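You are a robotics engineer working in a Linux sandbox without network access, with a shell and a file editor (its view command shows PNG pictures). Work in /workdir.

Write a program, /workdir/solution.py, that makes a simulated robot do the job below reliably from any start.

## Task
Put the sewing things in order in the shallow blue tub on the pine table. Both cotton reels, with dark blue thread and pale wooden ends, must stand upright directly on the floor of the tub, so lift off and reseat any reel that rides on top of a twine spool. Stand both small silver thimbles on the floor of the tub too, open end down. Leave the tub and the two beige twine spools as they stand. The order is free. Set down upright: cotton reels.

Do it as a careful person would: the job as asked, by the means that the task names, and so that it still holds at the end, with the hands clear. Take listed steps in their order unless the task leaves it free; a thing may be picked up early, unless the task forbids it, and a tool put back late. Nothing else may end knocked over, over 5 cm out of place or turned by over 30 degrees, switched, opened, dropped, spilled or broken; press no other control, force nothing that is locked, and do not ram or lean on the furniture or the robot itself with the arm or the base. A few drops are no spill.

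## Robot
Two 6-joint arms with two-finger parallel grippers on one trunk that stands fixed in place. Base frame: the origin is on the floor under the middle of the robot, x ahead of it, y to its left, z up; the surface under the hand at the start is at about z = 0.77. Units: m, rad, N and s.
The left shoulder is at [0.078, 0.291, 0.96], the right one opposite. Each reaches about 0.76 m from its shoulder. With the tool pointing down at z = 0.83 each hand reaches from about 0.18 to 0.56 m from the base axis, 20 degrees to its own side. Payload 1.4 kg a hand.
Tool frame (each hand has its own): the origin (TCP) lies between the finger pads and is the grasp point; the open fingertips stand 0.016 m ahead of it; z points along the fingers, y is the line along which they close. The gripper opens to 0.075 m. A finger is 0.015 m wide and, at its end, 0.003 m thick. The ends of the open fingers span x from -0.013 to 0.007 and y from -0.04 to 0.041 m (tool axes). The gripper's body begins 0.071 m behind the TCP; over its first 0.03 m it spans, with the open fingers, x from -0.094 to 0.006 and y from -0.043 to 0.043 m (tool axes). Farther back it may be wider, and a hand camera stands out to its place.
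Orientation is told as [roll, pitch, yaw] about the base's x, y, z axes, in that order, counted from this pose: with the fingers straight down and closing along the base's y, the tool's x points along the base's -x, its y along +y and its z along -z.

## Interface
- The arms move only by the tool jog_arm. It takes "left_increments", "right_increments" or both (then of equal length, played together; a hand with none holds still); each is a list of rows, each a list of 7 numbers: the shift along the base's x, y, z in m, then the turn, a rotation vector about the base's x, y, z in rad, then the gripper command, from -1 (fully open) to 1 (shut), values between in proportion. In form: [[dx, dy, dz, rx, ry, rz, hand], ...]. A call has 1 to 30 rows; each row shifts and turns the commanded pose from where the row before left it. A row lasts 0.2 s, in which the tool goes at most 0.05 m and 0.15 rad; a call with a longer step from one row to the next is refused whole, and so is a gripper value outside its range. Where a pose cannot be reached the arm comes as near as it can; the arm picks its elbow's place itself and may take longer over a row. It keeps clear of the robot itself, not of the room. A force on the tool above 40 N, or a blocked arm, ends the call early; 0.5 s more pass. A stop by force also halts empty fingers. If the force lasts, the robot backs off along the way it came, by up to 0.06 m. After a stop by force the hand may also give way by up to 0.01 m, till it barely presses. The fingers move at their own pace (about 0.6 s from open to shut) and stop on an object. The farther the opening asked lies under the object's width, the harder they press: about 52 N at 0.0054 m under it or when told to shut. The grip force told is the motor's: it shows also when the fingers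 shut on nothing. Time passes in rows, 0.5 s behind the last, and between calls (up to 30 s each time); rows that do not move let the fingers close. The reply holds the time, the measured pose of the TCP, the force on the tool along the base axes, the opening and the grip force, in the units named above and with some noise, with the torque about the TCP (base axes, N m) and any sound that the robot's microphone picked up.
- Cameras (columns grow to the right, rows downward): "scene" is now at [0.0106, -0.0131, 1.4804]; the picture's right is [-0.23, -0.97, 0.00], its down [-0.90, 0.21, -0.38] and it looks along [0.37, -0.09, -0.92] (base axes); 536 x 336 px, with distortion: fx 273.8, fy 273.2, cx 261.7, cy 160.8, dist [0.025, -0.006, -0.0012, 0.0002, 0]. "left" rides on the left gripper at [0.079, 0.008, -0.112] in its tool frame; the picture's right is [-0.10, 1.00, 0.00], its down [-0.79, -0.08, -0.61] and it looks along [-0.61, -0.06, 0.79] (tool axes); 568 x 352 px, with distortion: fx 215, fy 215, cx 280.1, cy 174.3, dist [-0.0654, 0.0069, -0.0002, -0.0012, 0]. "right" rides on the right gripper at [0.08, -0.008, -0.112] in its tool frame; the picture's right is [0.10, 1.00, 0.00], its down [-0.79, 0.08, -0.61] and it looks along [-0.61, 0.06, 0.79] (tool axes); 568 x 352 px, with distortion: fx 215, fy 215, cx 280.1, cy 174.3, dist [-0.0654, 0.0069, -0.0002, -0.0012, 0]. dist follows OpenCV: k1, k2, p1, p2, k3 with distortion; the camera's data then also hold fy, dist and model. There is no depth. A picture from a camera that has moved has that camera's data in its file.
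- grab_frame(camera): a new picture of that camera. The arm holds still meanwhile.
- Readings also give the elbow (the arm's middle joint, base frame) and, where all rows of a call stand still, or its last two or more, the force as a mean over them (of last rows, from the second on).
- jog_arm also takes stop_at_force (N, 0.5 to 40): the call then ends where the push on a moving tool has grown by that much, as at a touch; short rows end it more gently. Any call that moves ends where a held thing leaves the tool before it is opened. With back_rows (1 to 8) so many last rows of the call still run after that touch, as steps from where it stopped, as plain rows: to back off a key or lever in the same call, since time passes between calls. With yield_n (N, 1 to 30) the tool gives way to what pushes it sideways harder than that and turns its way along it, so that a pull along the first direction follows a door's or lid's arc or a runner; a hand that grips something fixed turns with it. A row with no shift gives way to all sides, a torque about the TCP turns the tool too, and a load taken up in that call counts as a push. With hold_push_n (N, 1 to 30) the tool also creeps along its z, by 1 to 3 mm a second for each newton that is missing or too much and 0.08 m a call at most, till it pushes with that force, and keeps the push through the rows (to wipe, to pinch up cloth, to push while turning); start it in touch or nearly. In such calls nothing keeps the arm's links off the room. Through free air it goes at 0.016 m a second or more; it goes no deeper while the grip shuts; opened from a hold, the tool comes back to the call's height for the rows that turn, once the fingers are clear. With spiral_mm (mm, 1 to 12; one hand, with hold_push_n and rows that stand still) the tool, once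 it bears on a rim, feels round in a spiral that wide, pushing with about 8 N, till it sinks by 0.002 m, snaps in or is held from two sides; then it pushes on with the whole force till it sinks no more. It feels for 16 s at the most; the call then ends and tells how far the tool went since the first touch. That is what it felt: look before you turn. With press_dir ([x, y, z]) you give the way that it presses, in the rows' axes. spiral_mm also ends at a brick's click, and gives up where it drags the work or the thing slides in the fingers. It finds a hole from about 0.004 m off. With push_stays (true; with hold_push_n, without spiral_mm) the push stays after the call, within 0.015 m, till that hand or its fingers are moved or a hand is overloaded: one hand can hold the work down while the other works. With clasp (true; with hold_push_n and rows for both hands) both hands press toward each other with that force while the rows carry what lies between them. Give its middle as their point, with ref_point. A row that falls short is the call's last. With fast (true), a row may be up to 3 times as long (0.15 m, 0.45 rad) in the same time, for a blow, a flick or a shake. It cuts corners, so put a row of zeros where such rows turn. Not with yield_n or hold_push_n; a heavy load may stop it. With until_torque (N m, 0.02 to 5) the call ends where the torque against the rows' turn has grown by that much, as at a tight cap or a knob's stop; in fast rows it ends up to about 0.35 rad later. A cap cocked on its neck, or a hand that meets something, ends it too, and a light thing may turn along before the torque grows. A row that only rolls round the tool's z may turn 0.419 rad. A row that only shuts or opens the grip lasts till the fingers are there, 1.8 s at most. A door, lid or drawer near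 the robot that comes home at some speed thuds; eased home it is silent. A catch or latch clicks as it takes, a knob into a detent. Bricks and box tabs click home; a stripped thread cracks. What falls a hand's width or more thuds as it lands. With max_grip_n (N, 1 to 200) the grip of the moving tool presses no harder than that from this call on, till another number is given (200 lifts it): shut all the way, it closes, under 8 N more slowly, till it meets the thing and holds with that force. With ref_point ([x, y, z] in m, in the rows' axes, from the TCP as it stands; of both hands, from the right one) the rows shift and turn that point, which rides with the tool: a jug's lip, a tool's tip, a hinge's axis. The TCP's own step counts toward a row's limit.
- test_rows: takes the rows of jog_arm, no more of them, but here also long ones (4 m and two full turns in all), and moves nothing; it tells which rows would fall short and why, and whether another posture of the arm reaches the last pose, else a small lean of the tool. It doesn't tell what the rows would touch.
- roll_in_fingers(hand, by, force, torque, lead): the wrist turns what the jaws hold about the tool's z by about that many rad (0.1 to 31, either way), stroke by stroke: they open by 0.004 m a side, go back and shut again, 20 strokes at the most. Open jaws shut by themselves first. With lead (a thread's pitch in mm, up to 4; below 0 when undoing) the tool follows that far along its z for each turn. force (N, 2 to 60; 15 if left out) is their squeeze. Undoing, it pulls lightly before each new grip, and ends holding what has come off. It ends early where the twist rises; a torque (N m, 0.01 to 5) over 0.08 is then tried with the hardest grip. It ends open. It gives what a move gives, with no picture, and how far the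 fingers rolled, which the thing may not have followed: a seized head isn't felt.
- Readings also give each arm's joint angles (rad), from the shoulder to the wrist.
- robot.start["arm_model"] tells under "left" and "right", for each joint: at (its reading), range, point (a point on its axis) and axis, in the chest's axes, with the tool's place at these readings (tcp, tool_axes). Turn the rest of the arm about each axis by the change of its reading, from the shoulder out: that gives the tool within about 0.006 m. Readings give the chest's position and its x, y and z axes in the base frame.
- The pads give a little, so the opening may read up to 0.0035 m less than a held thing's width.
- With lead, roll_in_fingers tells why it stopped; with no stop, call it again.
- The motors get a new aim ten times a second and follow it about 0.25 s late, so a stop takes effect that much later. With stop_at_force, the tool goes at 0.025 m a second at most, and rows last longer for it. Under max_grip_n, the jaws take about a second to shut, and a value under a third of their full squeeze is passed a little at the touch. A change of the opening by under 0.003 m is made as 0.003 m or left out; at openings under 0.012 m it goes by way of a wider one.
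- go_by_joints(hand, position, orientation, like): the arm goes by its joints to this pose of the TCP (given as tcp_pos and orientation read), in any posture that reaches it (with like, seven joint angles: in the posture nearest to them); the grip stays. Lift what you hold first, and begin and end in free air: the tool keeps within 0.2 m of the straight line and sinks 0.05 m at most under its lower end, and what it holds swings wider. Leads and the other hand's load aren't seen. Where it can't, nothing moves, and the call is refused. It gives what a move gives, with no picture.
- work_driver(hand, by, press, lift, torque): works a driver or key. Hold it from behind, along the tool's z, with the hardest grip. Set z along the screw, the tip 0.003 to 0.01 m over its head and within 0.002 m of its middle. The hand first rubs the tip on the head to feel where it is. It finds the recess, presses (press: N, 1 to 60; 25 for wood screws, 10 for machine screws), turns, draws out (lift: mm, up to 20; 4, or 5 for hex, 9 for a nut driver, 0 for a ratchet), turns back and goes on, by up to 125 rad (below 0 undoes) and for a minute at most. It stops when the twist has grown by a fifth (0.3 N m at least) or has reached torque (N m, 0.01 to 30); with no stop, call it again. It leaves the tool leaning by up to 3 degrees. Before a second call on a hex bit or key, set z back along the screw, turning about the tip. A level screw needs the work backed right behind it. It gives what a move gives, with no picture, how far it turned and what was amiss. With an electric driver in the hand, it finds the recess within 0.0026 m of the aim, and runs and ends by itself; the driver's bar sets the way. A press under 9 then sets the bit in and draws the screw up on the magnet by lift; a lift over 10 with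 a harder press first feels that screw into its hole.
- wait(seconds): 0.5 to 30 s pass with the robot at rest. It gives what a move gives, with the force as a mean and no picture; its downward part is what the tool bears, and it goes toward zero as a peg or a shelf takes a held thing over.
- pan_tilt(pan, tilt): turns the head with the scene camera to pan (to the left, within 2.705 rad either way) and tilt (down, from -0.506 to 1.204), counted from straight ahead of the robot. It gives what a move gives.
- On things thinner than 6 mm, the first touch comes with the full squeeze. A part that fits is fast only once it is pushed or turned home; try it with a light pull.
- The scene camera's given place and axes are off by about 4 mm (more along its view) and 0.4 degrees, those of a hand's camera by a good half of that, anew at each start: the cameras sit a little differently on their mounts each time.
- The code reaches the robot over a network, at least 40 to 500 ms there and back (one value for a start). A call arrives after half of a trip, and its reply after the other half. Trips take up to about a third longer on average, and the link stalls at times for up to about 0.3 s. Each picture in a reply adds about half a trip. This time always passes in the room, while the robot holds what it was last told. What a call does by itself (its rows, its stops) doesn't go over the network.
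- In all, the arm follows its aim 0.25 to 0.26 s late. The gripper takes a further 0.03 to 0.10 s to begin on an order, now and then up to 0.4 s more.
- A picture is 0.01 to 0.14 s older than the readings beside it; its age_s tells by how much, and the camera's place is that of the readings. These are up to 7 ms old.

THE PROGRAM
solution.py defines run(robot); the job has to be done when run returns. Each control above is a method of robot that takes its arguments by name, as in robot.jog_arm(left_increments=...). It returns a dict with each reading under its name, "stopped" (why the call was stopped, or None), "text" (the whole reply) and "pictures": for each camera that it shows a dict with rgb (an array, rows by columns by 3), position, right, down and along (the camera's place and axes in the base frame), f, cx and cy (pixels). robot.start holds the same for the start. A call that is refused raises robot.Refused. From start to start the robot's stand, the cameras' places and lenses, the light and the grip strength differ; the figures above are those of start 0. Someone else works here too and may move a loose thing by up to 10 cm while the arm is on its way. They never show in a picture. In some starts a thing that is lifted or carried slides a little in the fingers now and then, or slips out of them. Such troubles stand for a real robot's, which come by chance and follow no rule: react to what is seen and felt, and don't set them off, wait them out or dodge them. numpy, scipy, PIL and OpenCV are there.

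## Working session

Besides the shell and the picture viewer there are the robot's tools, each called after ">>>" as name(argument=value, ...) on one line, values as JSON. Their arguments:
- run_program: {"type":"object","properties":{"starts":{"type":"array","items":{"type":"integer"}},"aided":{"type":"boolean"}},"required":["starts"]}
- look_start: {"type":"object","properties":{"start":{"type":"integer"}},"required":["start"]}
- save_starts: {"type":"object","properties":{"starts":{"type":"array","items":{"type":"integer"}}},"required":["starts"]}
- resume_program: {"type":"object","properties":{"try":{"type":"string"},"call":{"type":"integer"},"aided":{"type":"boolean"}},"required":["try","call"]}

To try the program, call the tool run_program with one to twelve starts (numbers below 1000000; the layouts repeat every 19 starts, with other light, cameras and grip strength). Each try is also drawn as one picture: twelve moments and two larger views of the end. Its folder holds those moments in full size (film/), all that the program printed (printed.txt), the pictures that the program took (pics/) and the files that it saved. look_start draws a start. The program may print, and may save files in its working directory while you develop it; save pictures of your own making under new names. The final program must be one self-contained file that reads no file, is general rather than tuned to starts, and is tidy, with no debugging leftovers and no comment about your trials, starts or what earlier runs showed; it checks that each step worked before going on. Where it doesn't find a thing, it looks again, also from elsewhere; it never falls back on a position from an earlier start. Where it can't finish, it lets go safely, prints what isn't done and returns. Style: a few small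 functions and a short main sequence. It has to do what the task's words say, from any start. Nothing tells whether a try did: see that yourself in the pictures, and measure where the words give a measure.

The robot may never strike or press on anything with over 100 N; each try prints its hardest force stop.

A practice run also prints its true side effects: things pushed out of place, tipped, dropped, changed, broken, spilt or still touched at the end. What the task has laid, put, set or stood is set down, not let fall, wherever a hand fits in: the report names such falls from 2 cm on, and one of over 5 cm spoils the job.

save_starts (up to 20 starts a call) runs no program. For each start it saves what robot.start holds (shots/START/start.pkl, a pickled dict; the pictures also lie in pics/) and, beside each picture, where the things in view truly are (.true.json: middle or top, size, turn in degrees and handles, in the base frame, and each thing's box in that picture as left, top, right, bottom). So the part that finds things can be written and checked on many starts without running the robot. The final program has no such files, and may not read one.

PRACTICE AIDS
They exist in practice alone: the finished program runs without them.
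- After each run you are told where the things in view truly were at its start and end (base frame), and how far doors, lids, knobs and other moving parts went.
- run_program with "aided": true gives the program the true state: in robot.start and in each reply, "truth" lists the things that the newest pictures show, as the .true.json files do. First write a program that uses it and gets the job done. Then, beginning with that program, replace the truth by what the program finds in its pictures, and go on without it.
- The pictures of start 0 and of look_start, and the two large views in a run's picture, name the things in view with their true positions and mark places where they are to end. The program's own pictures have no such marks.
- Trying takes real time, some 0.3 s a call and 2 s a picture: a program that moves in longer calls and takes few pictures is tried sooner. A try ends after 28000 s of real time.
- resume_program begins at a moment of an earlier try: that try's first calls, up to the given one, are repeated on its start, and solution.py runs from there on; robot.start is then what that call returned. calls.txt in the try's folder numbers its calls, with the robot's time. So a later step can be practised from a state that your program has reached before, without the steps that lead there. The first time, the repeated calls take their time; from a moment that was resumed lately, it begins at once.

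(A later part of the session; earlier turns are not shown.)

```bash
cd /workdir && sed -n 420,900p prog.py
```

```text
        return pos - self.error[:3], turn(-self.error[3:]) @ rot

    def bearing(self, point):
        return np.arctan2(point[..., 1] - self.shoulder[1], point[..., 0] - self.shoulder[0])

    def joints(self, pos, rot):
        """Rise of the upper arm, bend of the elbow, pitch and roll of the wrist."""
        pos, rot = self.as_read(pos, rot)
        x, y, z = np.moveaxis(rot, -1, 0)
        wrist = pos - .166 * z - .044 * x - self.shoulder
        out = unit(wrist * [1, 1, 0])
        pitch = np.arctan2(-z[..., 2], (z * out).sum(-1))
        ahead, above = (wrist * out).sum(-1) - .02 - .074 * np.cos(pitch), wrist[..., 2] + .074 * np.sin(pitch)
        rise, bend = np.arctan2(above, ahead), 2 * np.arccos(np.minimum(np.hypot(ahead, above) / .516, 1))
        across = np.cross(UP, out)
        return rise + bend / 2, bend, pitch + rise - bend / 2 - .24, np.arctan2((x * across).sum(-1), (y * across).sum(-1))

    def reaches(self, pos, rot, spare=0):
        """Whether the poses lie well within the joints' ranges; a nearly straight arm lurches."""
        _, bend, pitch, roll = self.joints(pos, rot)
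        return (bend > .65 + spare) & (bend < 2.6) & (pitch < 1.42 - spare / 3) & (abs(roll) < 1.9)

    def jog(self, path, rest=1, **options):
        grip, rows = 1 - 2 * self.opening / OPEN, []
        for pos, rot in path:
            shift, twist = pos - self.aim[0], Rotation.from_matrix(rot @ self.aim[1].T).as_rotvec()
            parts = int(max(np.linalg.norm(shift) / .048, np.linalg.norm(twist) / .145)) + 1
            rows += [[*(shift / parts).tolist(), *(twist / parts).tolist(), grip]] * parts
            self.aim = pos, rot
        rows += [[0] * 6 + [grip]] * rest
        for i in range(0, len(rows), 30):
            reply = self.robot.jog_arm(**{self.side + "_increments": rows[i:i + 30]}, **options)
            self.read(reply)
            if reply["stopped"] or "out of reach" in reply["text"]:
                self.aim = self.reading
                raise Setback(f"the {self.side} arm stopped short")

    def glide(self, goal, lead, lag, step):
        """Ease from the measured pose to the goal, with the command ahead by lead and lag."""
        pos, rot = self.reading
        shift, twist = goal[0] - pos, Rotation.from_matrix(goal[1] @ rot.T).as_rotvec()
        count = int(max(1, np.linalg.norm(shift) / step, np.linalg.norm(twist) / .085) + 1)
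        shares = (1 - np.cos(np.linspace(0, np.pi, count + 1)[1:])) / 2
        self.parked = False
        self.jog([(pos + s * shift + lead, lag @ turn(s * twist) @ rot) for s in shares])

    def go(self, pos, rot, step=.028):
        """Move with an allowance for the shoulder's friction, which opposes its way of turning."""
        rising = self.joints(pos, rot)[0] > self.joints(self.pos, self.rot)[0]
        self.glide(self.as_read(pos, rot), UP * (.008 if rising else -.004), np.eye(3), step)

    def steer(self, pos, rot, step=.005):
        """Go on in the same direction, keeping the lead that the command has now."""
        self.glide(self.as_read(pos, rot), self.aim[0] - self.reading[0], self.aim[1] @ self.reading[1].T, step)
        if np.linalg.norm(self.aim[0] - self.reading[0]) > .02:
            raise Setback(f"something is in the way of the {self.side} hand")

    def settle(self, pos, rot):
        """Make up for what friction has held back; tell whether the hand is there."""
        if np.linalg.norm(self.pos - pos) > .0035:
            self.steer(pos, rot)
        return np.linalg.norm(self.pos - pos) < .007

    def set_opening(self, opening):
        self.opening = opening
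        self.jog([], rest=3, max_grip_n=SQUEEZE)

    def rise(self):
        if self.pos[2] < TRAVEL - .012:
            self.go(np.r_[self.pos[:2], TRAVEL], self.rot, step=.012)

    def travel(self, pos, rot, opening=OPEN):
        self.other.park()
        self.rise()
        self.opening = opening
        self.go(pos, rot)

    def park(self):
        if not self.parked:
            self.rise()
            self.opening = OPEN
            self.glide((np.array([.28, .36 * self.sign, .975]), DOWN), 0, np.eye(3), .028)
            self.parked = True

    def look(self, tub, correct=True):
        """Take a picture, blank the fingers in it and correct the hand's pose by the tub that it shows."""
        view = View(self.robot.grab_frame(camera=self.side)["pictures"][self.side], tub)
        pos, rot = self.reading
        if self.gap > .07:
            self.mounts.append(mount_error(view, pos, rot, self.gap))
        view.eye = view.eye + rot @ np.median(self.mounts, 0)
        for side in (1, -1):
            sections = pos + finger_sections(self.gap, side) @ rot.T
            for pair in zip(sections, sections[1:]):
                view.hide(np.vstack(pair))
        eye, axes = view.eye, view.axes

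        def camera(error):
            return pos + error[:3] + turn(error[3:]) @ (eye - pos), turn(error[3:]) @ axes

        view.eye, view.axes = camera(self.error)
        if correct:
            corners, sigma = tub.corners(), np.repeat([.003, .01] if self.error.any() else [.008, .08], 3)
            error = fit_outline(view, tub_edge(view, tub.mid, .11), lambda e: (corners - camera(e)[0]) @ camera(e)[1],
                                self.error, sigma)
            if error is not None and (abs(error - self.error) < 6 * sigma).all():
                self.error, view.fits = error, True
                view.eye, view.axes = camera(error)
        return view

    def look_round(self, point, tub, distance, swings):
        """Views of a point from several sides, each as steep as the arm can hold the camera."""
        ahead, views = LENS + distance * np.array([-.33, 0, .94]), []
        for heading in np.clip(self.bearing(point) + np.radians(swings), self.headings.min(), self.headings.max()):
            for rot in attitude(heading, np.radians(np.arange(15, 41, 5))):
                pos = np.maximum(np.r_[point[:2], TABLE + .015] - rot @ ahead, [-1, -1, TRAVEL])
                if self.reaches(pos, rot, 0 if self.error.any() else .3) and clearance(pos + HOUSING @ rot.T, tub, []) > 0:
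                    self.travel(pos, rot)
                    views.append(self.look(tub))
                    break
        fitting = [view for view in views if view.fits]
        return fitting if len(fitting) > 1 else views


# ---------------------------------------------------------------- planning

HOUSING = np.vstack([grid(np.linspace(-.094, .006, 5), np.linspace(-.043, .043, 5), [-.069]),
                     LENS + grid(*[np.linspace(-.024, .024, 3)] * 3)])
LEANS = np.radians(np.arange(-35, 46, 5))
Grip = namedtuple("Grip", "merit arm thing rot opening")
Goal = namedtuple("Goal", "merit spot rot")


def hand_points(gap):
    sections = np.vstack([np.linspace(FINGER[0], FINGER[1], 4), np.linspace(FINGER[1], FINGER[2], 3)[1:]])
    return np.vstack([PINCH] + [finger_sections(gap, side, sections).reshape(-1, 3) for side in (1, -1)] + [HOUSING])


def clearance(points, tub, things):
    """Least room of each set of points from the table, the trunk, the things and the wall that its first point faces."""
    outside = tub.outside(points)
    gaps = [beyond(outside * np.sign(outside[..., :1]) - .0015, points[..., 2] - RIM), points[..., 2] - TABLE + .01, points[..., 0] - .16]
    for thing in things:
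        offset = points - thing.centre
        along = offset @ thing.axis
        across = np.sqrt(np.maximum((offset ** 2).sum(-1) - along ** 2, 0))
        gaps.append(beyond(abs(along) - thing.kind.half, across - thing.kind.radius))
    return np.min(gaps, 0).min(-1)


def usable(arm, pos, rot):
    return arm.reaches(pos, rot) & arm.reaches(pos * [1, 1, 0] + UP * TRAVEL, rot)


def grip_point(thing, rot):
    """The TCP for pinching a thing with the fingertips just above what it rests on."""
    height = thing.centre[2] - .4 * rest_height(thing.kind, thing.axis)
    tips = -(rot @ np.array([[.007, -.005], [0, 0], [.015, .015]]))[..., 2, :].min(-1)
    return (thing.centre - rot @ PINCH) * [1, 1, 0] + np.multiply.outer(height + tips, UP)


def held(thing, pos, rot):
    """The thing in the frame of the tool that has centred and squared it between its fingers."""
    axis = thing.axis @ rot
    return thing._replace(centre=(thing.centre - pos) @ rot * [1, 0, 1], axis=unit(axis * ([0, 1, 0] if abs(axis[1]) > .7 else [1, 0, 1])))


def width(load):
    return 2 * extent(load.kind, load.axis[1])


def release_point(load, spot, rot):
    return spot + np.multiply.outer(rest_height(load.kind, rot @ load.axis), UP) - rot @ load.centre


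def best_goal(arm, load, origin, tub, others, into_tub=True):
    """Where and how to set a held thing down: upright in the tub, else upright or lying on the table."""
    slots = grid(np.linspace(-.042, .042, 7), np.linspace(-.0625, .0625, 11), [FLOOR])
    untidy = np.linalg.norm(slots[:, None] - grid([-.028, .028], [-.05, 0, .05], [FLOOR]), axis=-1).min(1)
    table = grid(np.arange(.28, .45, .04), np.arange(-.28, .29, .04), [TABLE])
    table = table[tub.outside(table) > (.05 if into_tub else .12)]
    spots = np.vstack([tub.place(slots), table])
    worth = np.r_[.03 - .15 * untidy - (not into_tub), -.03 * abs(np.linalg.norm((table - arm.shoulder)[:, :2], axis=1) - .3)]
    worth -= .025 * np.linalg.norm(spots - origin, axis=1) + .03 * abs(load.axis[1])
    rise = (attitude(0, LEANS) @ load.axis)[:, 2]
    tilt = np.arccos(np.clip(rise if load.kind.taper else abs(rise), -1, 1))
    poise = np.where(tilt < .45, .05 - .03 * tilt, np.where(abs(tilt - np.pi / 2) < .45, -.03 * abs(tilt - np.pi / 2), -1))
    shape = ring([-load.kind.half, load.kind.half], load.kind.radius, np.arange(0, 360, 45))
    points = np.vstack([hand_points(width(load) + .012), load.centre + Rotation.align_vectors([load.axis], [UP])[0].apply(shape)])
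    facing = arm.headings + arm.sign * np.pi / 2 * abs(load.axis[1])
    best = Goal(-.5, None, None)
    for k in np.argsort(-poise):
        bonus = poise[k] + worth - (tilt[k] > .45) * (spots[:, 2] == FLOOR)
        i, j = grid(np.flatnonzero(bonus > best.merit), np.arange(len(arm.headings))).T
        rot = attitude(arm.headings, LEANS[k])[j]
        pos = release_point(load, spots[i], rot)
        ok = usable(arm, pos, rot)
        if ok.any():
            i, j, pos, rot = i[ok], j[ok], pos[ok], rot[ok]
            room = clearance(pos[:, None] + points @ rot.transpose(0, 2, 1), tub, others)
            merit = bonus[i] + np.minimum(room - .012, 0) - (room < .002) - .002 * abs(facing[j] - .6 * arm.bearing(pos))
            if merit.max() > best.merit:
                best = Goal(merit.max(), spots[i[merit.argmax()]], rot[merit.argmax()])
    return best


def approaches(arm, thing):
    """Groups of headings, each with a lean. A lying thing is taken by its sides or by its ends."""
    if abs(thing.axis[2]) > .5:
        return [(arm.headings, lean) for lean in LEANS if lean >= 0 or not standing(thing)]
    headings = np.arctan2(thing.axis[1], thing.axis[0]) + np.pi / 2 * np.arange(-3, 4)
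    return [(heading, lean) for heading in headings[abs(headings - arm.headings.mean()) < np.pi / 2, None] for lean in LEANS]


def best_grip(arms, thing, tub, others, whim):
    """The arm and attitude with most room for the fingers, both here and where the thing is to go."""
    grips, sight = [], np.linspace(PINCH, LENS, 13)[:6]
    beside = [t for t in others if np.linalg.norm((t.centre - thing.centre)[:2]) > .015]
    for arm in arms:
        for headings, lean in approaches(arm, thing):
            rot = attitude(headings, lean)
            pos = grip_point(thing, rot)
            gap = width(held(thing, pos[0], rot[0])) + .004
            room, view = (clearance(pos[:, None] + p @ rot.transpose(0, 2, 1), tub, beside) for p in (hand_points(gap), sight))
            merit = np.minimum(room - .016, 0) + .5 * np.minimum(view - .004, 0) - .006 * abs(lean - .26) + whim(len(headings))
            merit -= .002 * abs(headings - .6 * arm.bearing(pos)) + .04 * np.linalg.norm(thing.centre - arm.shoulder)
            merit -= (room < .003) | ~usable(arm, pos, rot)
            if merit.max() > -.5:
                k = merit.argmax()
                goal = best_goal(arm, held(thing, pos[k], rot[k]), pos[k], tub, others)
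                if goal.spot is not None:
                    grips.append(Grip(merit[k] + goal.merit, arm, thing, rot[k], gap + min(room[k], .016)))
    return max(grips, key=lambda grip: grip.merit, default=None)


# ---------------------------------------------------------------- the steps

def overview(robot, arms):
    """The tub and the spots on the table, from the head camera."""
    for arm in arms:
        arm.park()
    for pan, tilt in ((0, 1.05), (.25, .95), (-.25, 1.15)):
        robot.pan_tilt(pan=pan, tilt=tilt)
        view = View(robot.grab_frame(camera="scene")["pictures"]["scene"])
        tub = locate_tub(view)
        if tub:
            return tub, table_spots(view, tub)
    raise Setback("the tub is not in sight")


def survey(robot, arms, thorough):
    """The tub and the things in and round it; if thorough, the whole table in reach is searched."""
    tub, spots = overview(robot, arms)
    views = []
    for arm in arms:
        fitting = [view for view in arm.look_round(tub.mid, tub, .28, (-25, 25)) if view.fits]
        views += fitting
        if not fitting:
            arm.error = np.zeros(6)
    if len(views) < 2:
        raise Setback("the hand cameras do not show the tub")
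    seen = find(views, tub, tub.mid, .11)
    things = [t for t in seen if tub.outside(t.centre) < 0]
    spots += [t.centre for t in seen if tub.outside(t.centre) > 0]
    sweep = list(grid([.32, .44, .56], [-.24, -.12, 0, .12, .24], [TABLE])) if thorough else []
    for i, spot in enumerate(sorted(spots, key=lambda s: s[1]) + sweep):
        if i >= len(spots) and sum(t.kind is not SPOOL for t in things) >= 4:
            break
        if i >= len(spots) or all(np.linalg.norm((spot - t.centre)[:2]) > .02 for t in things):
            arm = min(arms, key=lambda a: (not a.error.any(), np.linalg.norm(spot - a.shoulder)))
            views = arm.look_round(spot, tub, .23, (-35, 0, 35))
            seen = find(views, tub, spot, .035 if i < len(spots) else .065) if len(views) > 1 else []
            things = distinct(things + [t for t in seen if tub.outside(t.centre) > 0])
    return tub, [t for kind in (REEL, THIMBLE, SPOOL) for t in [t for t in things if t.kind is kind][:2]]


def obstacles(things, but):
    """What the hand must avoid; a raised reel stands on a spool."""
    hidden = [t.centre * [1, 1, 0] + UP * (FLOOR + SPOOL.half) for t in things if t.centre[2] > SPOOL_TOP]
    return [t for t in things if t is not but] + [Thing(SPOOL, centre, UP, 0) for centre in hidden]


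def pick_up(grip, tub):
    """Home in on the thing and pinch it; return it in the tool's frame."""
    arm, thing, rot = grip.arm, grip.thing, grip.rot
    point, views = grip_point(thing, rot), []
    arm.travel(np.r_[point[:2], max(TRAVEL, point[2] + .05)], rot, grip.opening)
    arm.go(point + UP * .04, rot, step=.01)
    for heights in ([.024], [.011, 0]):
        views.append(arm.look(tub, correct=not views))
        if not tub.hides(thing.centre - UP * .005, views[-1].eye):
            thing = refine(views[-1:], thing, (.003, .001, .0003))
            if thing.score < .5 * grip.thing.score:
                raise Setback(f"the {thing.kind.name} is no longer where it was")
        for height in heights:
            arm.steer(grip_point(thing, rot) + UP * height, rot)
    thing = triangulate(views + [arm.look(tub, correct=False)], thing)
    if not arm.settle(grip_point(thing, rot), rot):
        raise Setback(f"the fingers did not get round the {thing.kind.name}")
    arm.set_opening(0)
    load = held(thing, arm.pos, arm.rot)
    if not .65 < arm.gap / width(load) < 1.2:
        arm.set_opening(grip.opening)
        raise Setback(f"the fingers missed the {thing.kind.name}")
    return load


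def check_hold(arm, load, view):
    """The load as it now sits in the fingers."""
    if arm.gap < load.kind.radius:
        raise Setback(f"the {load.kind.name} slipped out")

    def poses(x):
        return load.centre + np.outer(x[:, 0], UP @ arm.rot), turn(np.outer(x[:, 1] * 40, [0, 1, 0])) @ load.axis

    def score(x):
        centres, axes = poses(x)
        return rate([view], load.kind, arm.pos + centres @ arm.rot.T, axes @ arm.rot.T) - 300 * (x ** 2).sum(1)

    x, best = climb(score, np.zeros(2), (.003, .001, .0003))
    centres, axes = poses(x[None])
    return load._replace(centre=centres[0], axis=axes[0]) if best > .1 else load


def carry(arm, load, goal, others):
    """Lift the load just clear of the rim and the other things and bring it over the goal."""
    def foot():
        return (arm.pos + arm.rot @ load.centre)[2] - rest_height(load.kind, arm.rot @ load.axis)

    height = .011 + max([SPOOL_TOP] + [t.centre[2] + t.kind.half for t in others])
    height += .008 * (abs(arm.rot[2] - goal.rot[2]).max() > .3)
    arm.go(arm.pos + UP * (height - foot()), arm.rot, step=.01)
    if height - foot() > .003:
        arm.steer(arm.pos + UP * (height - foot()), arm.rot)
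    if arm.gap < load.kind.radius:
        raise Setback(f"the {load.kind.name} slipped out")
    arm.go(release_point(load, np.r_[goal.spot[:2], height], goal.rot), goal.rot, step=.016)


def lower(arm, load, goal, tub):
    """Bring the load down onto the goal, watching both the tub and the load on the way."""
    arm.go(release_point(load, goal.spot + UP * .036, goal.rot), goal.rot, step=.006)
    for heights in ([.022], [.009, .0005]):
        view = arm.look(tub)
        load = check_hold(arm, load, view)
        if goal.spot[2] == FLOOR and not view.fits:
            raise Setback("the tub is not where it should be")
        for height in heights:
            point = release_point(load, goal.spot + UP * height, goal.rot)
            arm.steer(point, goal.rot)
    if not arm.settle(point, goal.rot):
        raise Setback(f"the {load.kind.name} did not get down")


def set_down(arm, load, tub, others):
    """Put the load in the tub or, failing that, on the table; let go and tell where it is."""
    for into_tub in (True, True, False, False):
        goal = best_goal(arm, load, arm.pos, tub, others, into_tub)
        try:
            if goal.spot is not None:
                carry(arm, load, goal, others)
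                lower(arm, load, goal, tub)
                break
        except Setback as setback:
            if arm.gap < load.kind.radius:
                raise
            print("Keeping hold:", setback)
    arm.set_opening(width(load) + .011)
    return arm.pos + arm.rot @ load.centre


def left_to_do(tub, things):
    missing = [(kind, 2 - sum(t.kind is kind and in_place(t, tub) for t in things)) for kind in (REEL, THIMBLE)]
    return [f"{count} {kind.name}(s) not seen upright on the tub's floor" for kind, count in missing if count > 0]


def to_move(tub, things, seated):
    """The things that are out of place or have fallen into it, the highest first."""
    def settled(thing):
        return in_place(thing, tub) and any(np.linalg.norm(thing.centre - place) < .015 for place in seated)

    return sorted((t for t in things if t.kind is not SPOOL and not settled(t)),
                  key=lambda t: (-round(t.centre[2], 2), tub.outside(t.centre)))


def move_one(arms, tub, things, seated, whim):
    """Move the first thing that a hand can take; tell whether there was one."""
    for thing in to_move(tub, things, seated):
        others = obstacles(things, thing)
        grip = best_grip([arm for arm in arms if arm.error.any()], thing, tub, others, whim)
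        if grip:
            seated.append(set_down(grip.arm, pick_up(grip, tub), tub, others))
            return True
    return False


def run(robot):
    arms = left, right = Arm(robot, "left"), Arm(robot, "right")
    left.other, right.other = right, left
    chance, setbacks, stuck = np.random.default_rng(0), 0, 0
    seated, undone = None, ["the tub and the things were not found"]
    for rounds_left in range(ROUNDS, -1, -1):
        try:
            tub, things = survey(robot, arms, thorough=stuck > 1)
            undone = left_to_do(tub, things)
            if seated is None:
                seated = [t.centre for t in things if t.kind is not SPOOL and in_place(t, tub)]
            if not (undone or to_move(tub, things, seated)) or not rounds_left or stuck > 2:
                break
            moved = move_one(arms, tub, things, seated, lambda count: chance.normal(0, .0004 * setbacks, count))
            stuck = 0 if moved else stuck + 1
        except Setback as setback:
            print("Trying again:", setback)
            setbacks += 1
    for arm in arms:
        with suppress(Setback):
            arm.park()
    print("Not done: " + "; ".join(undone) if undone else "Done.")
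```

```bash
cd /workdir && cat wrap.py && echo ------- && cat drop.py && echo ------- && cat stats.py && echo ------ && cat t30.py && ls runs | tail -30
```

```text
# ---------------- development wrapper ----------------
import pickle as _pickle, time as _time
_run = run
_LOG = []
def _plain(x):
    if isinstance(x, Thing): return dict(kind=x.kind.name, centre=np.array(x.centre), axis=np.array(x.axis), score=float(x.score))
    if isinstance(x, Grip): return dict(merit=x.merit, arm=x.arm.side, thing=_plain(x.thing), rot=x.rot)
    if isinstance(x, Goal): return dict(merit=x.merit, spot=x.spot, rot=x.rot)
    if isinstance(x, Tub): return dict(mid=x.mid, rot=x.rot)
    if isinstance(x, View): return dict(eye=x.eye, axes=x.axes, fits=getattr(x, 'fits', None))
    if isinstance(x, Arm): return dict(side=x.side, pos=x.pos, rot=x.rot, gap=x.gap, error=x.error.copy())
    if isinstance(x, (list, tuple)): return [_plain(y) for y in x]
    if isinstance(x, (np.ndarray, float, int, str, bool, type(None))): return x
    return None
_depth = [0]
def _spy(fn, name, inner=False):
    def call(*a, **k):
        t = _time.process_time(); _depth[0] += not inner
        try: r = fn(*a, **k)
        finally: _depth[0] -= not inner
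        if _depth[0] == 0: _LOG.append(('note', dict(name=name, args=_plain(a), cpu=_time.process_time() - t), _plain(r)))
        return r
    return call
for _n in 'locate_tub table_spots find refine triangulate best_grip best_goal check_hold'.split(): globals()[_n] = _spy(globals()[_n], _n)
pick_up = _spy(pick_up, 'pick_up', True)
Arm.look = _spy(Arm.look, 'look', True)
class _Proxy:
    def __init__(self, robot):
        self._r = robot; self.start = robot.start; self.Refused = robot.Refused; _LOG.append(('start', {}, robot.start))
    def __getattr__(self, name):
        def call(**kw):
            r = getattr(self._r, name)(**kw); _LOG.append((name, kw, r)); return r
        return call
def run(robot):
    p = _Proxy(robot)
    try: _run(p)
    finally: _pickle.dump(_LOG, open('log.pkl', 'wb'))
-------


# ---------------- practice of recovery: let go of some things on the way ----------------
_carry = carry
_state = dict(n=0, rng=None, plan=None)
def carry(arm, load, goal, others):
    if _state['rng'] is None:
        _state['rng'] = np.random.default_rng(int(arm.robot.start['pictures']['scene']['rgb'].sum()) + SEED)
        _state['plan'] = {int(_state['rng'].integers(0, 2)), int(_state['rng'].integers(3, 5))}
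    rng = _state['rng']; k = _state['n']; _state['n'] += 1
    if k not in _state['plan']:
        return _carry(arm, load, goal, others)
    here = arm.pos + arm.rot @ load.centre; f = rng.uniform(0, 1.0)
    spot = np.r_[(here + f * (goal.spot - here))[:2], goal.spot[2]]
    heading = np.arctan2(-arm.rot[0, 1], arm.rot[1, 1]); lean = np.arcsin(np.cross(arm.rot[:, 1], UP) @ arm.rot[:, 2])
    rot = attitude(heading, min(lean + rng.uniform(*TIP), .85))
    _carry(arm, load, Goal(0, spot, rot), others)
    print('practice drop', load.kind.name, round(f, 2))
    arm.set_opening(2 * load.kind.radius + .008); arm.set_opening(0)
    arm.go(release_point(load, np.r_[goal.spot[:2], .835], goal.rot), goal.rot, step=.016)
SEED, TIP = 0, (.2, .6)
-------
import pickle,numpy as np,sys,glob,collections,os
def pose(ax): return 'up' if ax[2]>.9 else 'inv' if ax[2]<-.9 else 'lie'
for run in sorted(sum([glob.glob(a) for a in sys.argv[1:]],[]),key=lambda r:(r.split('_')[0],int(r.split('start')[1]))):
    if not os.path.exists(run+'/log.pkl'): continue
    L=pickle.load(open(run+'/log.pkl','rb')); low={};false=[];ref=[];tilt=[];gaps=[];nofit=looks=rounds=0;first={};nudge=0;stops=[];T=[];off=np.zeros(3);top=None;rel=[];moved=[];goal=None;perr=[];lastref=None;call=0
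    for n,kw,r in L:
        if n not in('note','start'): call+=1
        if n in('grab_frame','start') and 'truth' in r:
            T=[t for t in r['truth'] if 'centre' in t]
            for t in r['truth']:
                if 'tub' in t['name']: top=np.array(t.get('top') or t['centre'])*[1,1,0]; nudge=max(nudge,np.linalg.norm(top-first.setdefault('tub',top)))
            for t in T:
                if t['name']=='twine spool':
                    c=np.array(t['centre']); k=c[0]>top[0] if top is not None else None
                    if k is not None: nudge=max(nudge,np.linalg.norm(c-first.setdefault(k,c)))
        if n=='jog_arm':
            time=r['time_s']
            if r['stopped'] or 'out of reach' in r['text']: stops.append((call,str(r['stopped'])[:40]))
        if n!='note': continue
        nm=kw['name'];A=kw['args']
        if nm=='locate_tub':
            rounds+=1
            if r and top is not None: off=r['mid']-top
        def err(t):
            same=[np.array(x['centre'])-(t['centre']-off) for x in T if x['name']==t['kind']]
            return min(map(np.linalg.norm,same),default=1)
        if nm=='find':
            for t in r:
                k=t['kind'].split()[-1][:2]+('T' if abs((t['centre']-off-top)[0])<.064 and abs((t['centre']-off-top)[1])<.084 else '')
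                if err(t)<.008 and pose(t['axis'])=='up': low[k]=min(low.get(k,1),t['score'])
                else: false.append('%d:%s-%s%.2f'%(call,k,pose(t['axis']),t['score']))
        if nm=='look': looks+=1; nofit+=not r['fits']
        if nm=='refine':
            lastref=r
            if err(r)<.012: ref.append(r['score']/A[1]['score'])
            else: moved.append('%.2f'%(r['score']/A[1]['score']))
        if nm=='pick_up': gaps.append(A and kw['args'][0]['thing']['kind'][0])
        if nm=='check_hold':
            h=min((x for x in T if x['name']==A[1]['kind']),key=lambda x:np.linalg.norm(np.array(x['centre'])-A[0]['pos']),default=None)
            if h:
                c=A[0]['pos']+A[0]['rot']@r['centre']-off; ax=A[0]['rot']@r['axis']
                tilt.append(h.get('tilt',0)); perr.append(np.array(h['centre'])-c)
    perr=np.array(perr+[[0,0,0]])
    print(run[5:],'r%d %ds'%(rounds,time),' '.join('%s%.2f'%(k,low[k]) for k in sorted(low)),'ref%.2f'%min(ref+[9]),'nofit%d/%d'%(nofit,looks),'tilt%d'%max(tilt+[0]),'xy%.0f z%.0f..%.0f'%(np.linalg.norm(perr[:,:2],axis=1).max()*1e3,perr[:,2].min()*1e3,perr[:,2].max()*1e3),'nudge%.0f'%(nudge*1e3),'moved',*moved,'F',*false[:6],*stops)
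------
from t29 import *
from multiprocessing import Pool
def one(seed):
    rng=np.random.default_rng(seed); tub=Tub([*([.45,.04],[.4,-.01],[.5,-.01],[.45,-.01])[seed%4],0])
    oth=[Thing(SPOOL,tub.place(np.array([x,-.052,.792])),UP,1) for x in(-.032,.032)]
    k=(REEL,THIMBLE)[seed//4%2]; inside=seed//8%2
    oth+=[Thing(REEL,tub.place(np.array([x,0,.79])),UP,1) for x in(-.028,.028)][:2 if k is THIMBLE else rng.integers(2)]
    while True:
        a=rng.uniform(-np.pi,np.pi); ax=unit(np.array([np.cos(a),np.sin(a),-k.taper]))
        c=tub.place(np.r_[rng.uniform(-1,1,2)*([.06,.08] if inside else [.14,.22]),0]); c[2]=tub.ground(c)+rest_height(k,ax)
        if (tub.outside(c)<0)!=inside: continue
        pts=c+Rotation.align_vectors([ax],[UP])[0].apply(np.vstack([[0,0,0],ring([-k.half,0,k.half],k.radius,np.arange(0,360,30))]))
        if clearance(pts,tub,oth)>0: break
    t=Thing(k,c,ax,1); way=[]
    for i in range(5):
        g=best_grip(arms,t,tub,oth,lambda n:0)
        if not g: way.append('none'); break
        load=held(t,grip_point(t,g.rot),g.rot); goal=best_goal(g.arm,load,t.centre,tub,oth); ax=goal.rot@load.axis
        if goal.spot[2]==FLOOR: way.append('tub'); break
        way.append('up' if abs(ax[2])>.8 else 'ends' if abs(load.axis[1])>.7 else 'lie')
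        ax=UP if abs(ax[2])>.8 else unit(unit(ax*[1,1,0])-UP*k.taper); t=Thing(k,goal.spot+UP*rest_height(k,ax),ax,1)
    return k.name,inside,' '.join(way)
if __name__=='__main__':
    with Pool(2) as p: C=collections.Counter(p.map(one,range(240)))
    for k in sorted(C): print(k,C[k])
011_start17
011_start18
011_start19
011_start20
011_start21
011_start22
011_start23
011_start24
011_start25
011_start26
015_start124
015_start133
015_start134
015_start140
015_start17
015_start18
015_start22
015_start25
016_start100
016_start101
016_start102
016_start103
016_start104
016_start105
017_start102
017_start106
017_start107
017_start108
017_start109
017_start113
```

```bash
cd /workdir && cp prog.py prog_v2.py && cat prog.py wrap.py > solution.py && cat t29.py && cat story.py
```

```text
"""planner on logged and on random lying cases"""
import pickle,numpy as np,time,collections,sys
from prog import *
import prog as P
np.set_printoptions(suppress=True,precision=3,linewidth=200)
class R: start=pickle.load(open('shots/0/start.pkl','rb'))
arms=[Arm(R,'left'),Arm(R,'right')]
def att(R): return 'h%d l%d'%(np.degrees(np.arctan2(-R[0,1],R[1,1])),np.degrees(np.arcsin(np.cross(R[:,1],[0,0,1])@R[:,2])))
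def show(t,tub,others,quiet=False):
    t0=time.time(); g=best_grip(arms,t,tub,others,lambda n:0)
    if not g: 
        if not quiet: print('  none')
        return 'none'
    load=held(t,grip_point(t,g.rot),g.rot); goal=best_goal(g.arm,load,t.centre,tub,others); up=(goal.rot@load.axis)[2]
    if not quiet: print('  ',t.kind.name,(t.centre-tub.mid)[:2],g.arm.side,att(g.rot),'open %.3f'%(g.opening-width(load)),'->',goal.spot-tub.mid,att(goal.rot),'up %.2f'%up,'%.3f %.1fs'%(g.merit,time.time()-t0))
    return ('tub' if goal.spot[2]==FLOOR else 'table-up' if abs(up)>.8 else 'table-ends' if abs(load.axis[1])>.7 else 'table-lie')
if __name__=='__main__':
  for mid in([.45,.04],[.4,-.01],[.5,-.01]):
    tub=Tub(mid+[0]); sp=[Thing(SPOOL,tub.place(np.array([x,-.052,.792])),UP,1) for x in(-.032,.032)]
    T=[Thing(k,tub.place(np.array(c)),UP,1) for k,c in((REEL,[-.032,-.052,.826]),(REEL,[-.08,-.16,.786]),(THIMBLE,[-.06,.16,.781]),(THIMBLE,[.04,.16,.781]))]
    print(mid)
    for i in range(4):
        others=sp+T[:i]+T[i+1:]; show(T[i],tub,others); g=best_grip(arms,T[i],tub,others,lambda n:0); goal=best_goal(g.arm,held(T[i],grip_point(T[i],g.rot),g.rot),T[i].centre,tub,others); T[i]=T[i]._replace(centre=goal.spot+UP*T[i].kind.half)
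  tub=Tub([.4,-.01,0]); sp=[Thing(SPOOL,tub.place(np.array([x,-.052,.792])),UP,1) for x in(-.032,.032)]
  for c,a in(([.004,-.023],55),([.021,-.023],40)): show(Thing(REEL,tub.place(np.array(c+[.7885])),np.array([np.cos(np.radians(a)),np.sin(np.radians(a)),0]),1),tub,sp)
import pickle,numpy as np,sys
np.set_printoptions(suppress=True,precision=3,linewidth=220)
L=pickle.load(open(sys.argv[1]+'/log.pkl','rb'))
a,b=(int(sys.argv[2]),int(sys.argv[3])) if len(sys.argv)>3 else (0,99999)
jogs='j' in sys.argv[-1]
truth={};off=np.zeros(3);call=0;T=[];top=None;last=set()
def f(v,k=1000): return '('+','.join('%d'%round(x*k) for x in v)+')'
def th(t):
    ax=t['axis']; pose='up' if ax[2]>.9 else 'inv' if ax[2]<-.9 else 'lie%d'%np.degrees(np.arctan2(ax[1],ax[0]))
    c=t['centre']-off; same=[np.array(x['centre'])-c for x in T if x['name']==t['kind']]
    d=min(same,key=np.linalg.norm) if same else np.ones(3)
    tag=f(-d) if np.linalg.norm(d)<.012 else 'FALSE'+f(c)
    return '%s %s %.2f %s'%(t['kind'].split()[-1][:4],pose,t['score'],tag)
def att(R):
    return 'h%d l%d'%(np.degrees(np.arctan2(-R[0,1],R[1,1])),np.degrees(np.arcsin(np.cross(R[:,1],[0,0,1])@R[:,2])))
for i,(n,kw,r) in enumerate(L):
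    if n not in('note','start'): call+=1
    show=a<=call<=b
    if n in('grab_frame','start') and 'truth' in r:
        T=[t for t in r['truth'] if 'centre' in t]; tops=[t for t in r['truth'] if 'top' in t and 'tub' in t['name']]
        if tops: top=np.array(tops[0]['top'])
        cur=[(t['name'][:8],f(t['centre']),t.get('tilt')) for t in T if t['name'] in('cotton reel','thimble','twine spool','tablet tub')]
        new=[c for c in cur if c not in last]; last|=set(cur)
        if new and show and n!='start': print(call,'   TRUTH',new)
    if n=='jog_arm' and show:
        s='left' if 'left_increments' in kw else 'right'
        if jogs or r['stopped']: print(call,'  jog',s[0],r['time_s'],f(r[s+'_tcp_pos']),np.array(r[s+'_orientation']),'elb',r[s+'_joint angles'][3],'gap',r[s+'_finger_gap'],r['stopped'] or '')
    if n!='note': continue
    nm=kw['name'];A=kw['args']
    if nm=='locate_tub' and r: off=r['mid']-top*[1,1,0] if top is not None else off
    if not show: continue
    if nm=='locate_tub': print(call,'== ROUND tub off',f(off) if r else None)
    if nm=='table_spots': print(call,'spots',[f(s[:2]-off[:2]) for s in r])
    if nm=='find': print(call,'find %.1fs'%kw['cpu'],''.join('+' if v['fits'] else '-' for v in A[0]),' | '.join(th(t) for t in r))
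    if nm=='best_grip': print(call,'grip %.1fs'%kw['cpu'],th(A[1]),r and (r['arm'],att(r['rot']),round(r['merit'],4)))
    if nm=='best_goal': print(call,'goal',r['spot'] is not None and (f(r['spot']-off),att(r['rot']),round(r['merit'],4)))
    if nm=='refine': print(call,'  refine','fit' if A[0][0]['fits'] else 'NOFIT',th(r))
    if nm=='triangulate': print(call,'  triang',th(r),'moved',f(r['centre']-A[1]['centre']))
    if nm=='look' and jogs: print(call,'  look',r['fits'],f(A[0]['error'][:3]),np.degrees(A[0]['error'][3:]).round(1),'true tcp',f(A[0]['pos']-off))
    if nm=='pick_up': print(call,'  held',f(r['centre']),r['axis'])
    if nm=='check_hold': print(call,'  hold','fit' if A[2]['fits'] else 'NOFIT',f(r['centre']-A[1]['centre']),round(np.degrees(np.arccos(min(1,r['axis']@A[1]['axis'])))),'gap',A[0]['gap'])
```

>>> run_program(starts=[110,111,112,114,115,116,117,118], aided=true)

```text
start 110: the program ran to its end; ended at 520 s after 283 calls; force stops 0; side effects: none; picture: runs/018_start110/film.png
truly, at the start (base frame, m): cotton reel middle [0.418, -0.062, 0.826], turned 90.0 degrees; tablet tub top [0.45, -0.01, 0.774], turned 90.0 degrees; cotton reel middle [0.37, -0.17, 0.786], turned 90.0 degrees; thimble middle [0.39, 0.15, 0.781], turned 90.0 degrees; thimble middle [0.49, 0.15, 0.781], turned 90.0 degrees; tablet tub middle [0.45, -0.01, 0.785], turned 90.0 degrees; twine spool middle [0.418, -0.062, 0.792], turned 90.0 degrees; twine spool middle [0.482, -0.062, 0.792], turned 90.0 degrees
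truly, at the end (base frame, m): cotton reel middle [0.421, -0.009, 0.79], turned 70.0 degrees; tablet tub top [0.451, -0.009, 0.774], turned 90.0 degrees; cotton reel middle [0.487, -0.007, 0.79], turned 80.0 degrees; thimble middle [0.425, 0.04, 0.785], turned 141.0 degrees; thimble middle [0.479, 0.041, 0.785], turned 110.0 degrees; twine spool middle [0.419, -0.058, 0.792], turned 89.0 degrees; twine spool middle [0.484, -0.061, 0.792], turned 87.0 degrees; tablet tub middle [0.451, -0.009, 0.785], turned 90.0 degrees
Keeping hold: something is in the way of the right hand
Trying again: the thimble is no longer where it was
Done.

start 111: the program ran to its end; ended at 461 s after 236 calls; force stops 0; side effects: none; picture: runs/018_start111/film.png
truly, at the start (base frame, m): cotton reel middle [0.468, -0.062, 0.826], turned 90.0 degrees; tablet tub top [0.5, -0.01, 0.774], turned 90.0 degrees; cotton reel middle [0.42, -0.17, 0.786], turned 90.0 degrees; thimble middle [0.44, 0.15, 0.781], turned 90.0 degrees; thimble middle [0.54, 0.15, 0.781], turned 90.0 degrees; tablet tub middle [0.5, -0.01, 0.785], turned 90.0 degrees; twine spool middle [0.468, -0.062, 0.792], turned 90.0 degrees; twine spool middle [0.532, -0.062, 0.792], turned 90.0 degrees
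truly, at the end (base frame, m): cotton reel middle [0.471, -0.009, 0.79], turned 69.0 degrees; tablet tub top [0.5, -0.01, 0.774], turned 90.0 degrees; cotton reel middle [0.524, -0.011, 0.79], turned 72.0 degrees; thimble middle [0.528, 0.038, 0.785], turned 110.0 degrees; thimble middle [0.471, 0.04, 0.785], turned 109.0 degrees; twine spool middle [0.468, -0.062, 0.792], turned 90.0 degrees; twine spool middle [0.532, -0.062, 0.792], turned 90.0 degrees
Trying again: the cotton reel is no longer where it was
Done.

start 112: the program ran to its end; ended at 485 s after 245 calls; force stops 0; side effects: none; picture: runs/018_start112/film.png
truly, at the start (base frame, m): cotton reel middle [0.418, -0.062, 0.826], turned 90.0 degrees; tablet tub top [0.45, -0.01, 0.774], turned 90.0 degrees; cotton reel middle [0.37, -0.17, 0.786], turned 90.0 degrees; thimble middle [0.39, 0.15, 0.781], turned 90.0 degrees; thimble middle [0.49, 0.15, 0.781], turned 90.0 degrees; tablet tub middle [0.45, -0.01, 0.785], turned 90.0 degrees; twine spool middle [0.418, -0.062, 0.792], turned 90.0 degrees; twine spool middle [0.482, -0.062, 0.792], turned 90.0 degrees
truly, at the end (base frame, m): cotton reel middle [0.42, -0.01, 0.79], turned 147.0 degrees; tablet tub top [0.45, -0.01, 0.774], turned 90.0 degrees; cotton reel middle [0.477, -0.008, 0.79], turned 80.0 degrees; thimble middle [0.424, 0.04, 0.785], turned 110.0 degrees; thimble middle [0.479, 0.04, 0.785], turned 110.0 degrees; twine spool middle [0.418, -0.062, 0.792], turned 90.0 degrees; twine spool middle [0.482, -0.062, 0.792], turned 90.0 degrees; tablet tub middle [0.45, -0.01, 0.785], turned 90.0 degrees
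Done.

start 114: the program ran to its end; ended at 472 s after 230 calls; force stops 0; side effects: none; picture: runs/018_start114/film.png
truly, at the start (base frame, m): cotton reel middle [0.418, -0.012, 0.826], turned 90.0 degrees; tablet tub top [0.45, 0.04, 0.774], turned 90.0 degrees; cotton reel middle [0.37, -0.12, 0.786], turned 90.0 degrees; thimble middle [0.39, 0.2, 0.781], turned 90.0 degrees; thimble middle [0.49, 0.2, 0.781], turned 90.0 degrees; tablet tub middle [0.45, 0.04, 0.785], turned 90.0 degrees; twine spool middle [0.418, -0.012, 0.792], turned 90.0 degrees; twine spool middle [0.482, -0.012, 0.792], turned 90.0 degrees
truly, at the end (base frame, m): cotton reel middle [0.423, 0.042, 0.79], turned 100.0 degrees; tablet tub top [0.45, 0.04, 0.774], turned 90.0 degrees; cotton reel middle [0.474, 0.041, 0.79], turned 80.0 degrees; thimble middle [0.422, 0.089, 0.785], turned 110.0 degrees; thimble middle [0.478, 0.089, 0.785], turned 102.0 degrees; tablet tub middle [0.45, 0.04, 0.785], turned 90.0 degrees; twine spool middle [0.418, -0.012, 0.792], turned 90.0 degrees; twine spool middle [0.482, -0.012, 0.792], turned 90.0 degrees
Trying again: the thimble is no longer where it was
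Done.

start 115: the program ran to its end; ended at 440 s after 195 calls; force stops 0; side effects: none; picture: runs/018_start115/film.png
truly, at the start (base frame, m): cotton reel middle [0.368, -0.062, 0.826], turned 90.0 degrees; tablet tub top [0.4, -0.01, 0.774], turned 90.0 degrees; cotton reel middle [0.32, -0.17, 0.786], turned 90.0 degrees; thimble middle [0.34, 0.15, 0.781], turned 90.0 degrees; thimble middle [0.44, 0.15, 0.781], turned 90.0 degrees; twine spool middle [0.368, -0.062, 0.792], turned 90.0 degrees; twine spool middle [0.432, -0.062, 0.792], turned 90.0 degrees; tablet tub middle [0.4, -0.01, 0.785], turned 90.0 degrees
truly, at the end (base frame, m): cotton reel middle [0.369, 0.001, 0.79], turned 90.0 degrees; tablet tub top [0.4, -0.01, 0.774], turned 90.0 degrees; cotton reel middle [0.425, 0.004, 0.79], turned 100.0 degrees; thimble middle [0.428, 0.04, 0.785], turned 10.0 degrees; thimble middle [0.371, 0.042, 0.785], turned 20.0 degrees; twine spool middle [0.368, -0.062, 0.792], turned 90.0 degrees; twine spool middle [0.432, -0.062, 0.792], turned 90.0 degrees; tablet tub middle [0.4, -0.01, 0.785], turned 90.0 degrees
Done.

start 116: the program ran to its end; ended at 366 s after 202 calls; force stops 0; side effects: none; picture: runs/018_start116/film.png
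truly, at the start (base frame, m): cotton reel middle [0.468, -0.062, 0.826], turned 90.0 degrees; tablet tub top [0.5, -0.01, 0.774], turned 90.0 degrees; cotton reel middle [0.42, -0.17, 0.786], turned 90.0 degrees; thimble middle [0.44, 0.15, 0.781], turned 90.0 degrees; thimble middle [0.54, 0.15, 0.781], turned 90.0 degrees; twine spool middle [0.468, -0.062, 0.792], turned 90.0 degrees; twine spool middle [0.532, -0.062, 0.792], turned 90.0 degrees; tablet tub middle [0.5, -0.01, 0.785], turned 90.0 degrees
truly, at the end (base frame, m): cotton reel middle [0.475, -0.007, 0.79], turned 70.0 degrees; tablet tub top [0.5, -0.01, 0.774], turned 90.0 degrees; cotton reel middle [0.526, -0.007, 0.79], turned 80.0 degrees; thimble middle [0.528, 0.04, 0.785], turned 110.0 degrees; thimble middle [0.473, 0.04, 0.785], turned 109.0 degrees; twine spool middle [0.468, -0.062, 0.792], turned 90.0 degrees; twine spool middle [0.532, -0.062, 0.792], turned 90.0 degrees
Done.

start 117: the program ran to its end; ended at 392 s after 199 calls; force stops 0; side effects: none; picture: runs/018_start117/film.png
truly, at the start (base frame, m): cotton reel middle [0.418, -0.062, 0.826], turned 90.0 degrees; tablet tub top [0.45, -0.01, 0.774], turned 90.0 degrees; cotton reel middle [0.37, -0.17, 0.786], turned 90.0 degrees; thimble middle [0.39, 0.15, 0.781], turned 90.0 degrees; thimble middle [0.49, 0.15, 0.781], turned 90.0 degrees; tablet tub middle [0.45, -0.01, 0.785], turned 90.0 degrees; twine spool middle [0.418, -0.062, 0.792], turned 90.0 degrees; twine spool middle [0.482, -0.062, 0.792], turned 90.0 degrees
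truly, at the end (base frame, m): cotton reel middle [0.422, -0.008, 0.79], turned 70.0 degrees; tablet tub top [0.45, -0.01, 0.774], turned 90.0 degrees; cotton reel middle [0.477, -0.009, 0.79], turned 80.0 degrees; thimble middle [0.423, 0.04, 0.785], turned 111.0 degrees; thimble middle [0.478, 0.039, 0.785], turned 110.0 degrees; twine spool middle [0.418, -0.062, 0.792], turned 90.0 degrees; twine spool middle [0.482, -0.062, 0.792], turned 90.0 degrees; tablet tub middle [0.45, -0.01, 0.785], turned 90.0 degrees
Done.

start 118: the program ran to its end; ended at 677 s after 325 calls; force stops 0; side effects: none; picture: runs/018_start118/film.png
truly, at the start (base frame, m): cotton reel middle [0.418, -0.012, 0.826], turned 90.0 degrees; tablet tub top [0.45, 0.04, 0.774], turned 90.0 degrees; cotton reel middle [0.37, -0.12, 0.786], turned 90.0 degrees; thimble middle [0.39, 0.2, 0.781], turned 90.0 degrees; thimble middle [0.49, 0.2, 0.781], turned 90.0 degrees; tablet tub middle [0.45, 0.04, 0.785], turned 90.0 degrees; twine spool middle [0.418, -0.012, 0.792], turned 90.0 degrees; twine spool middle [0.482, -0.012, 0.792], turned 90.0 degrees
truly, at the end (base frame, m): cotton reel middle [0.421, 0.076, 0.79], turned 90.0 degrees; tablet tub top [0.45, 0.04, 0.774], turned 90.0 degrees; cotton reel middle [0.476, 0.04, 0.79], turned 110.0 degrees; thimble middle [0.422, 0.039, 0.785], turned 20.0 degrees; thimble middle [0.477, 0.089, 0.785], turned 109.0 degrees; tablet tub middle [0.45, 0.04, 0.785], turned 90.0 degrees; twine spool middle [0.418, -0.012, 0.792], turned 90.0 degrees; twine spool middle [0.482, -0.012, 0.792], turned 90.0 degrees
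Trying again: the fingers did not get round the cotton reel
Trying again: the fingers did not get round the cotton reel
Done.
```

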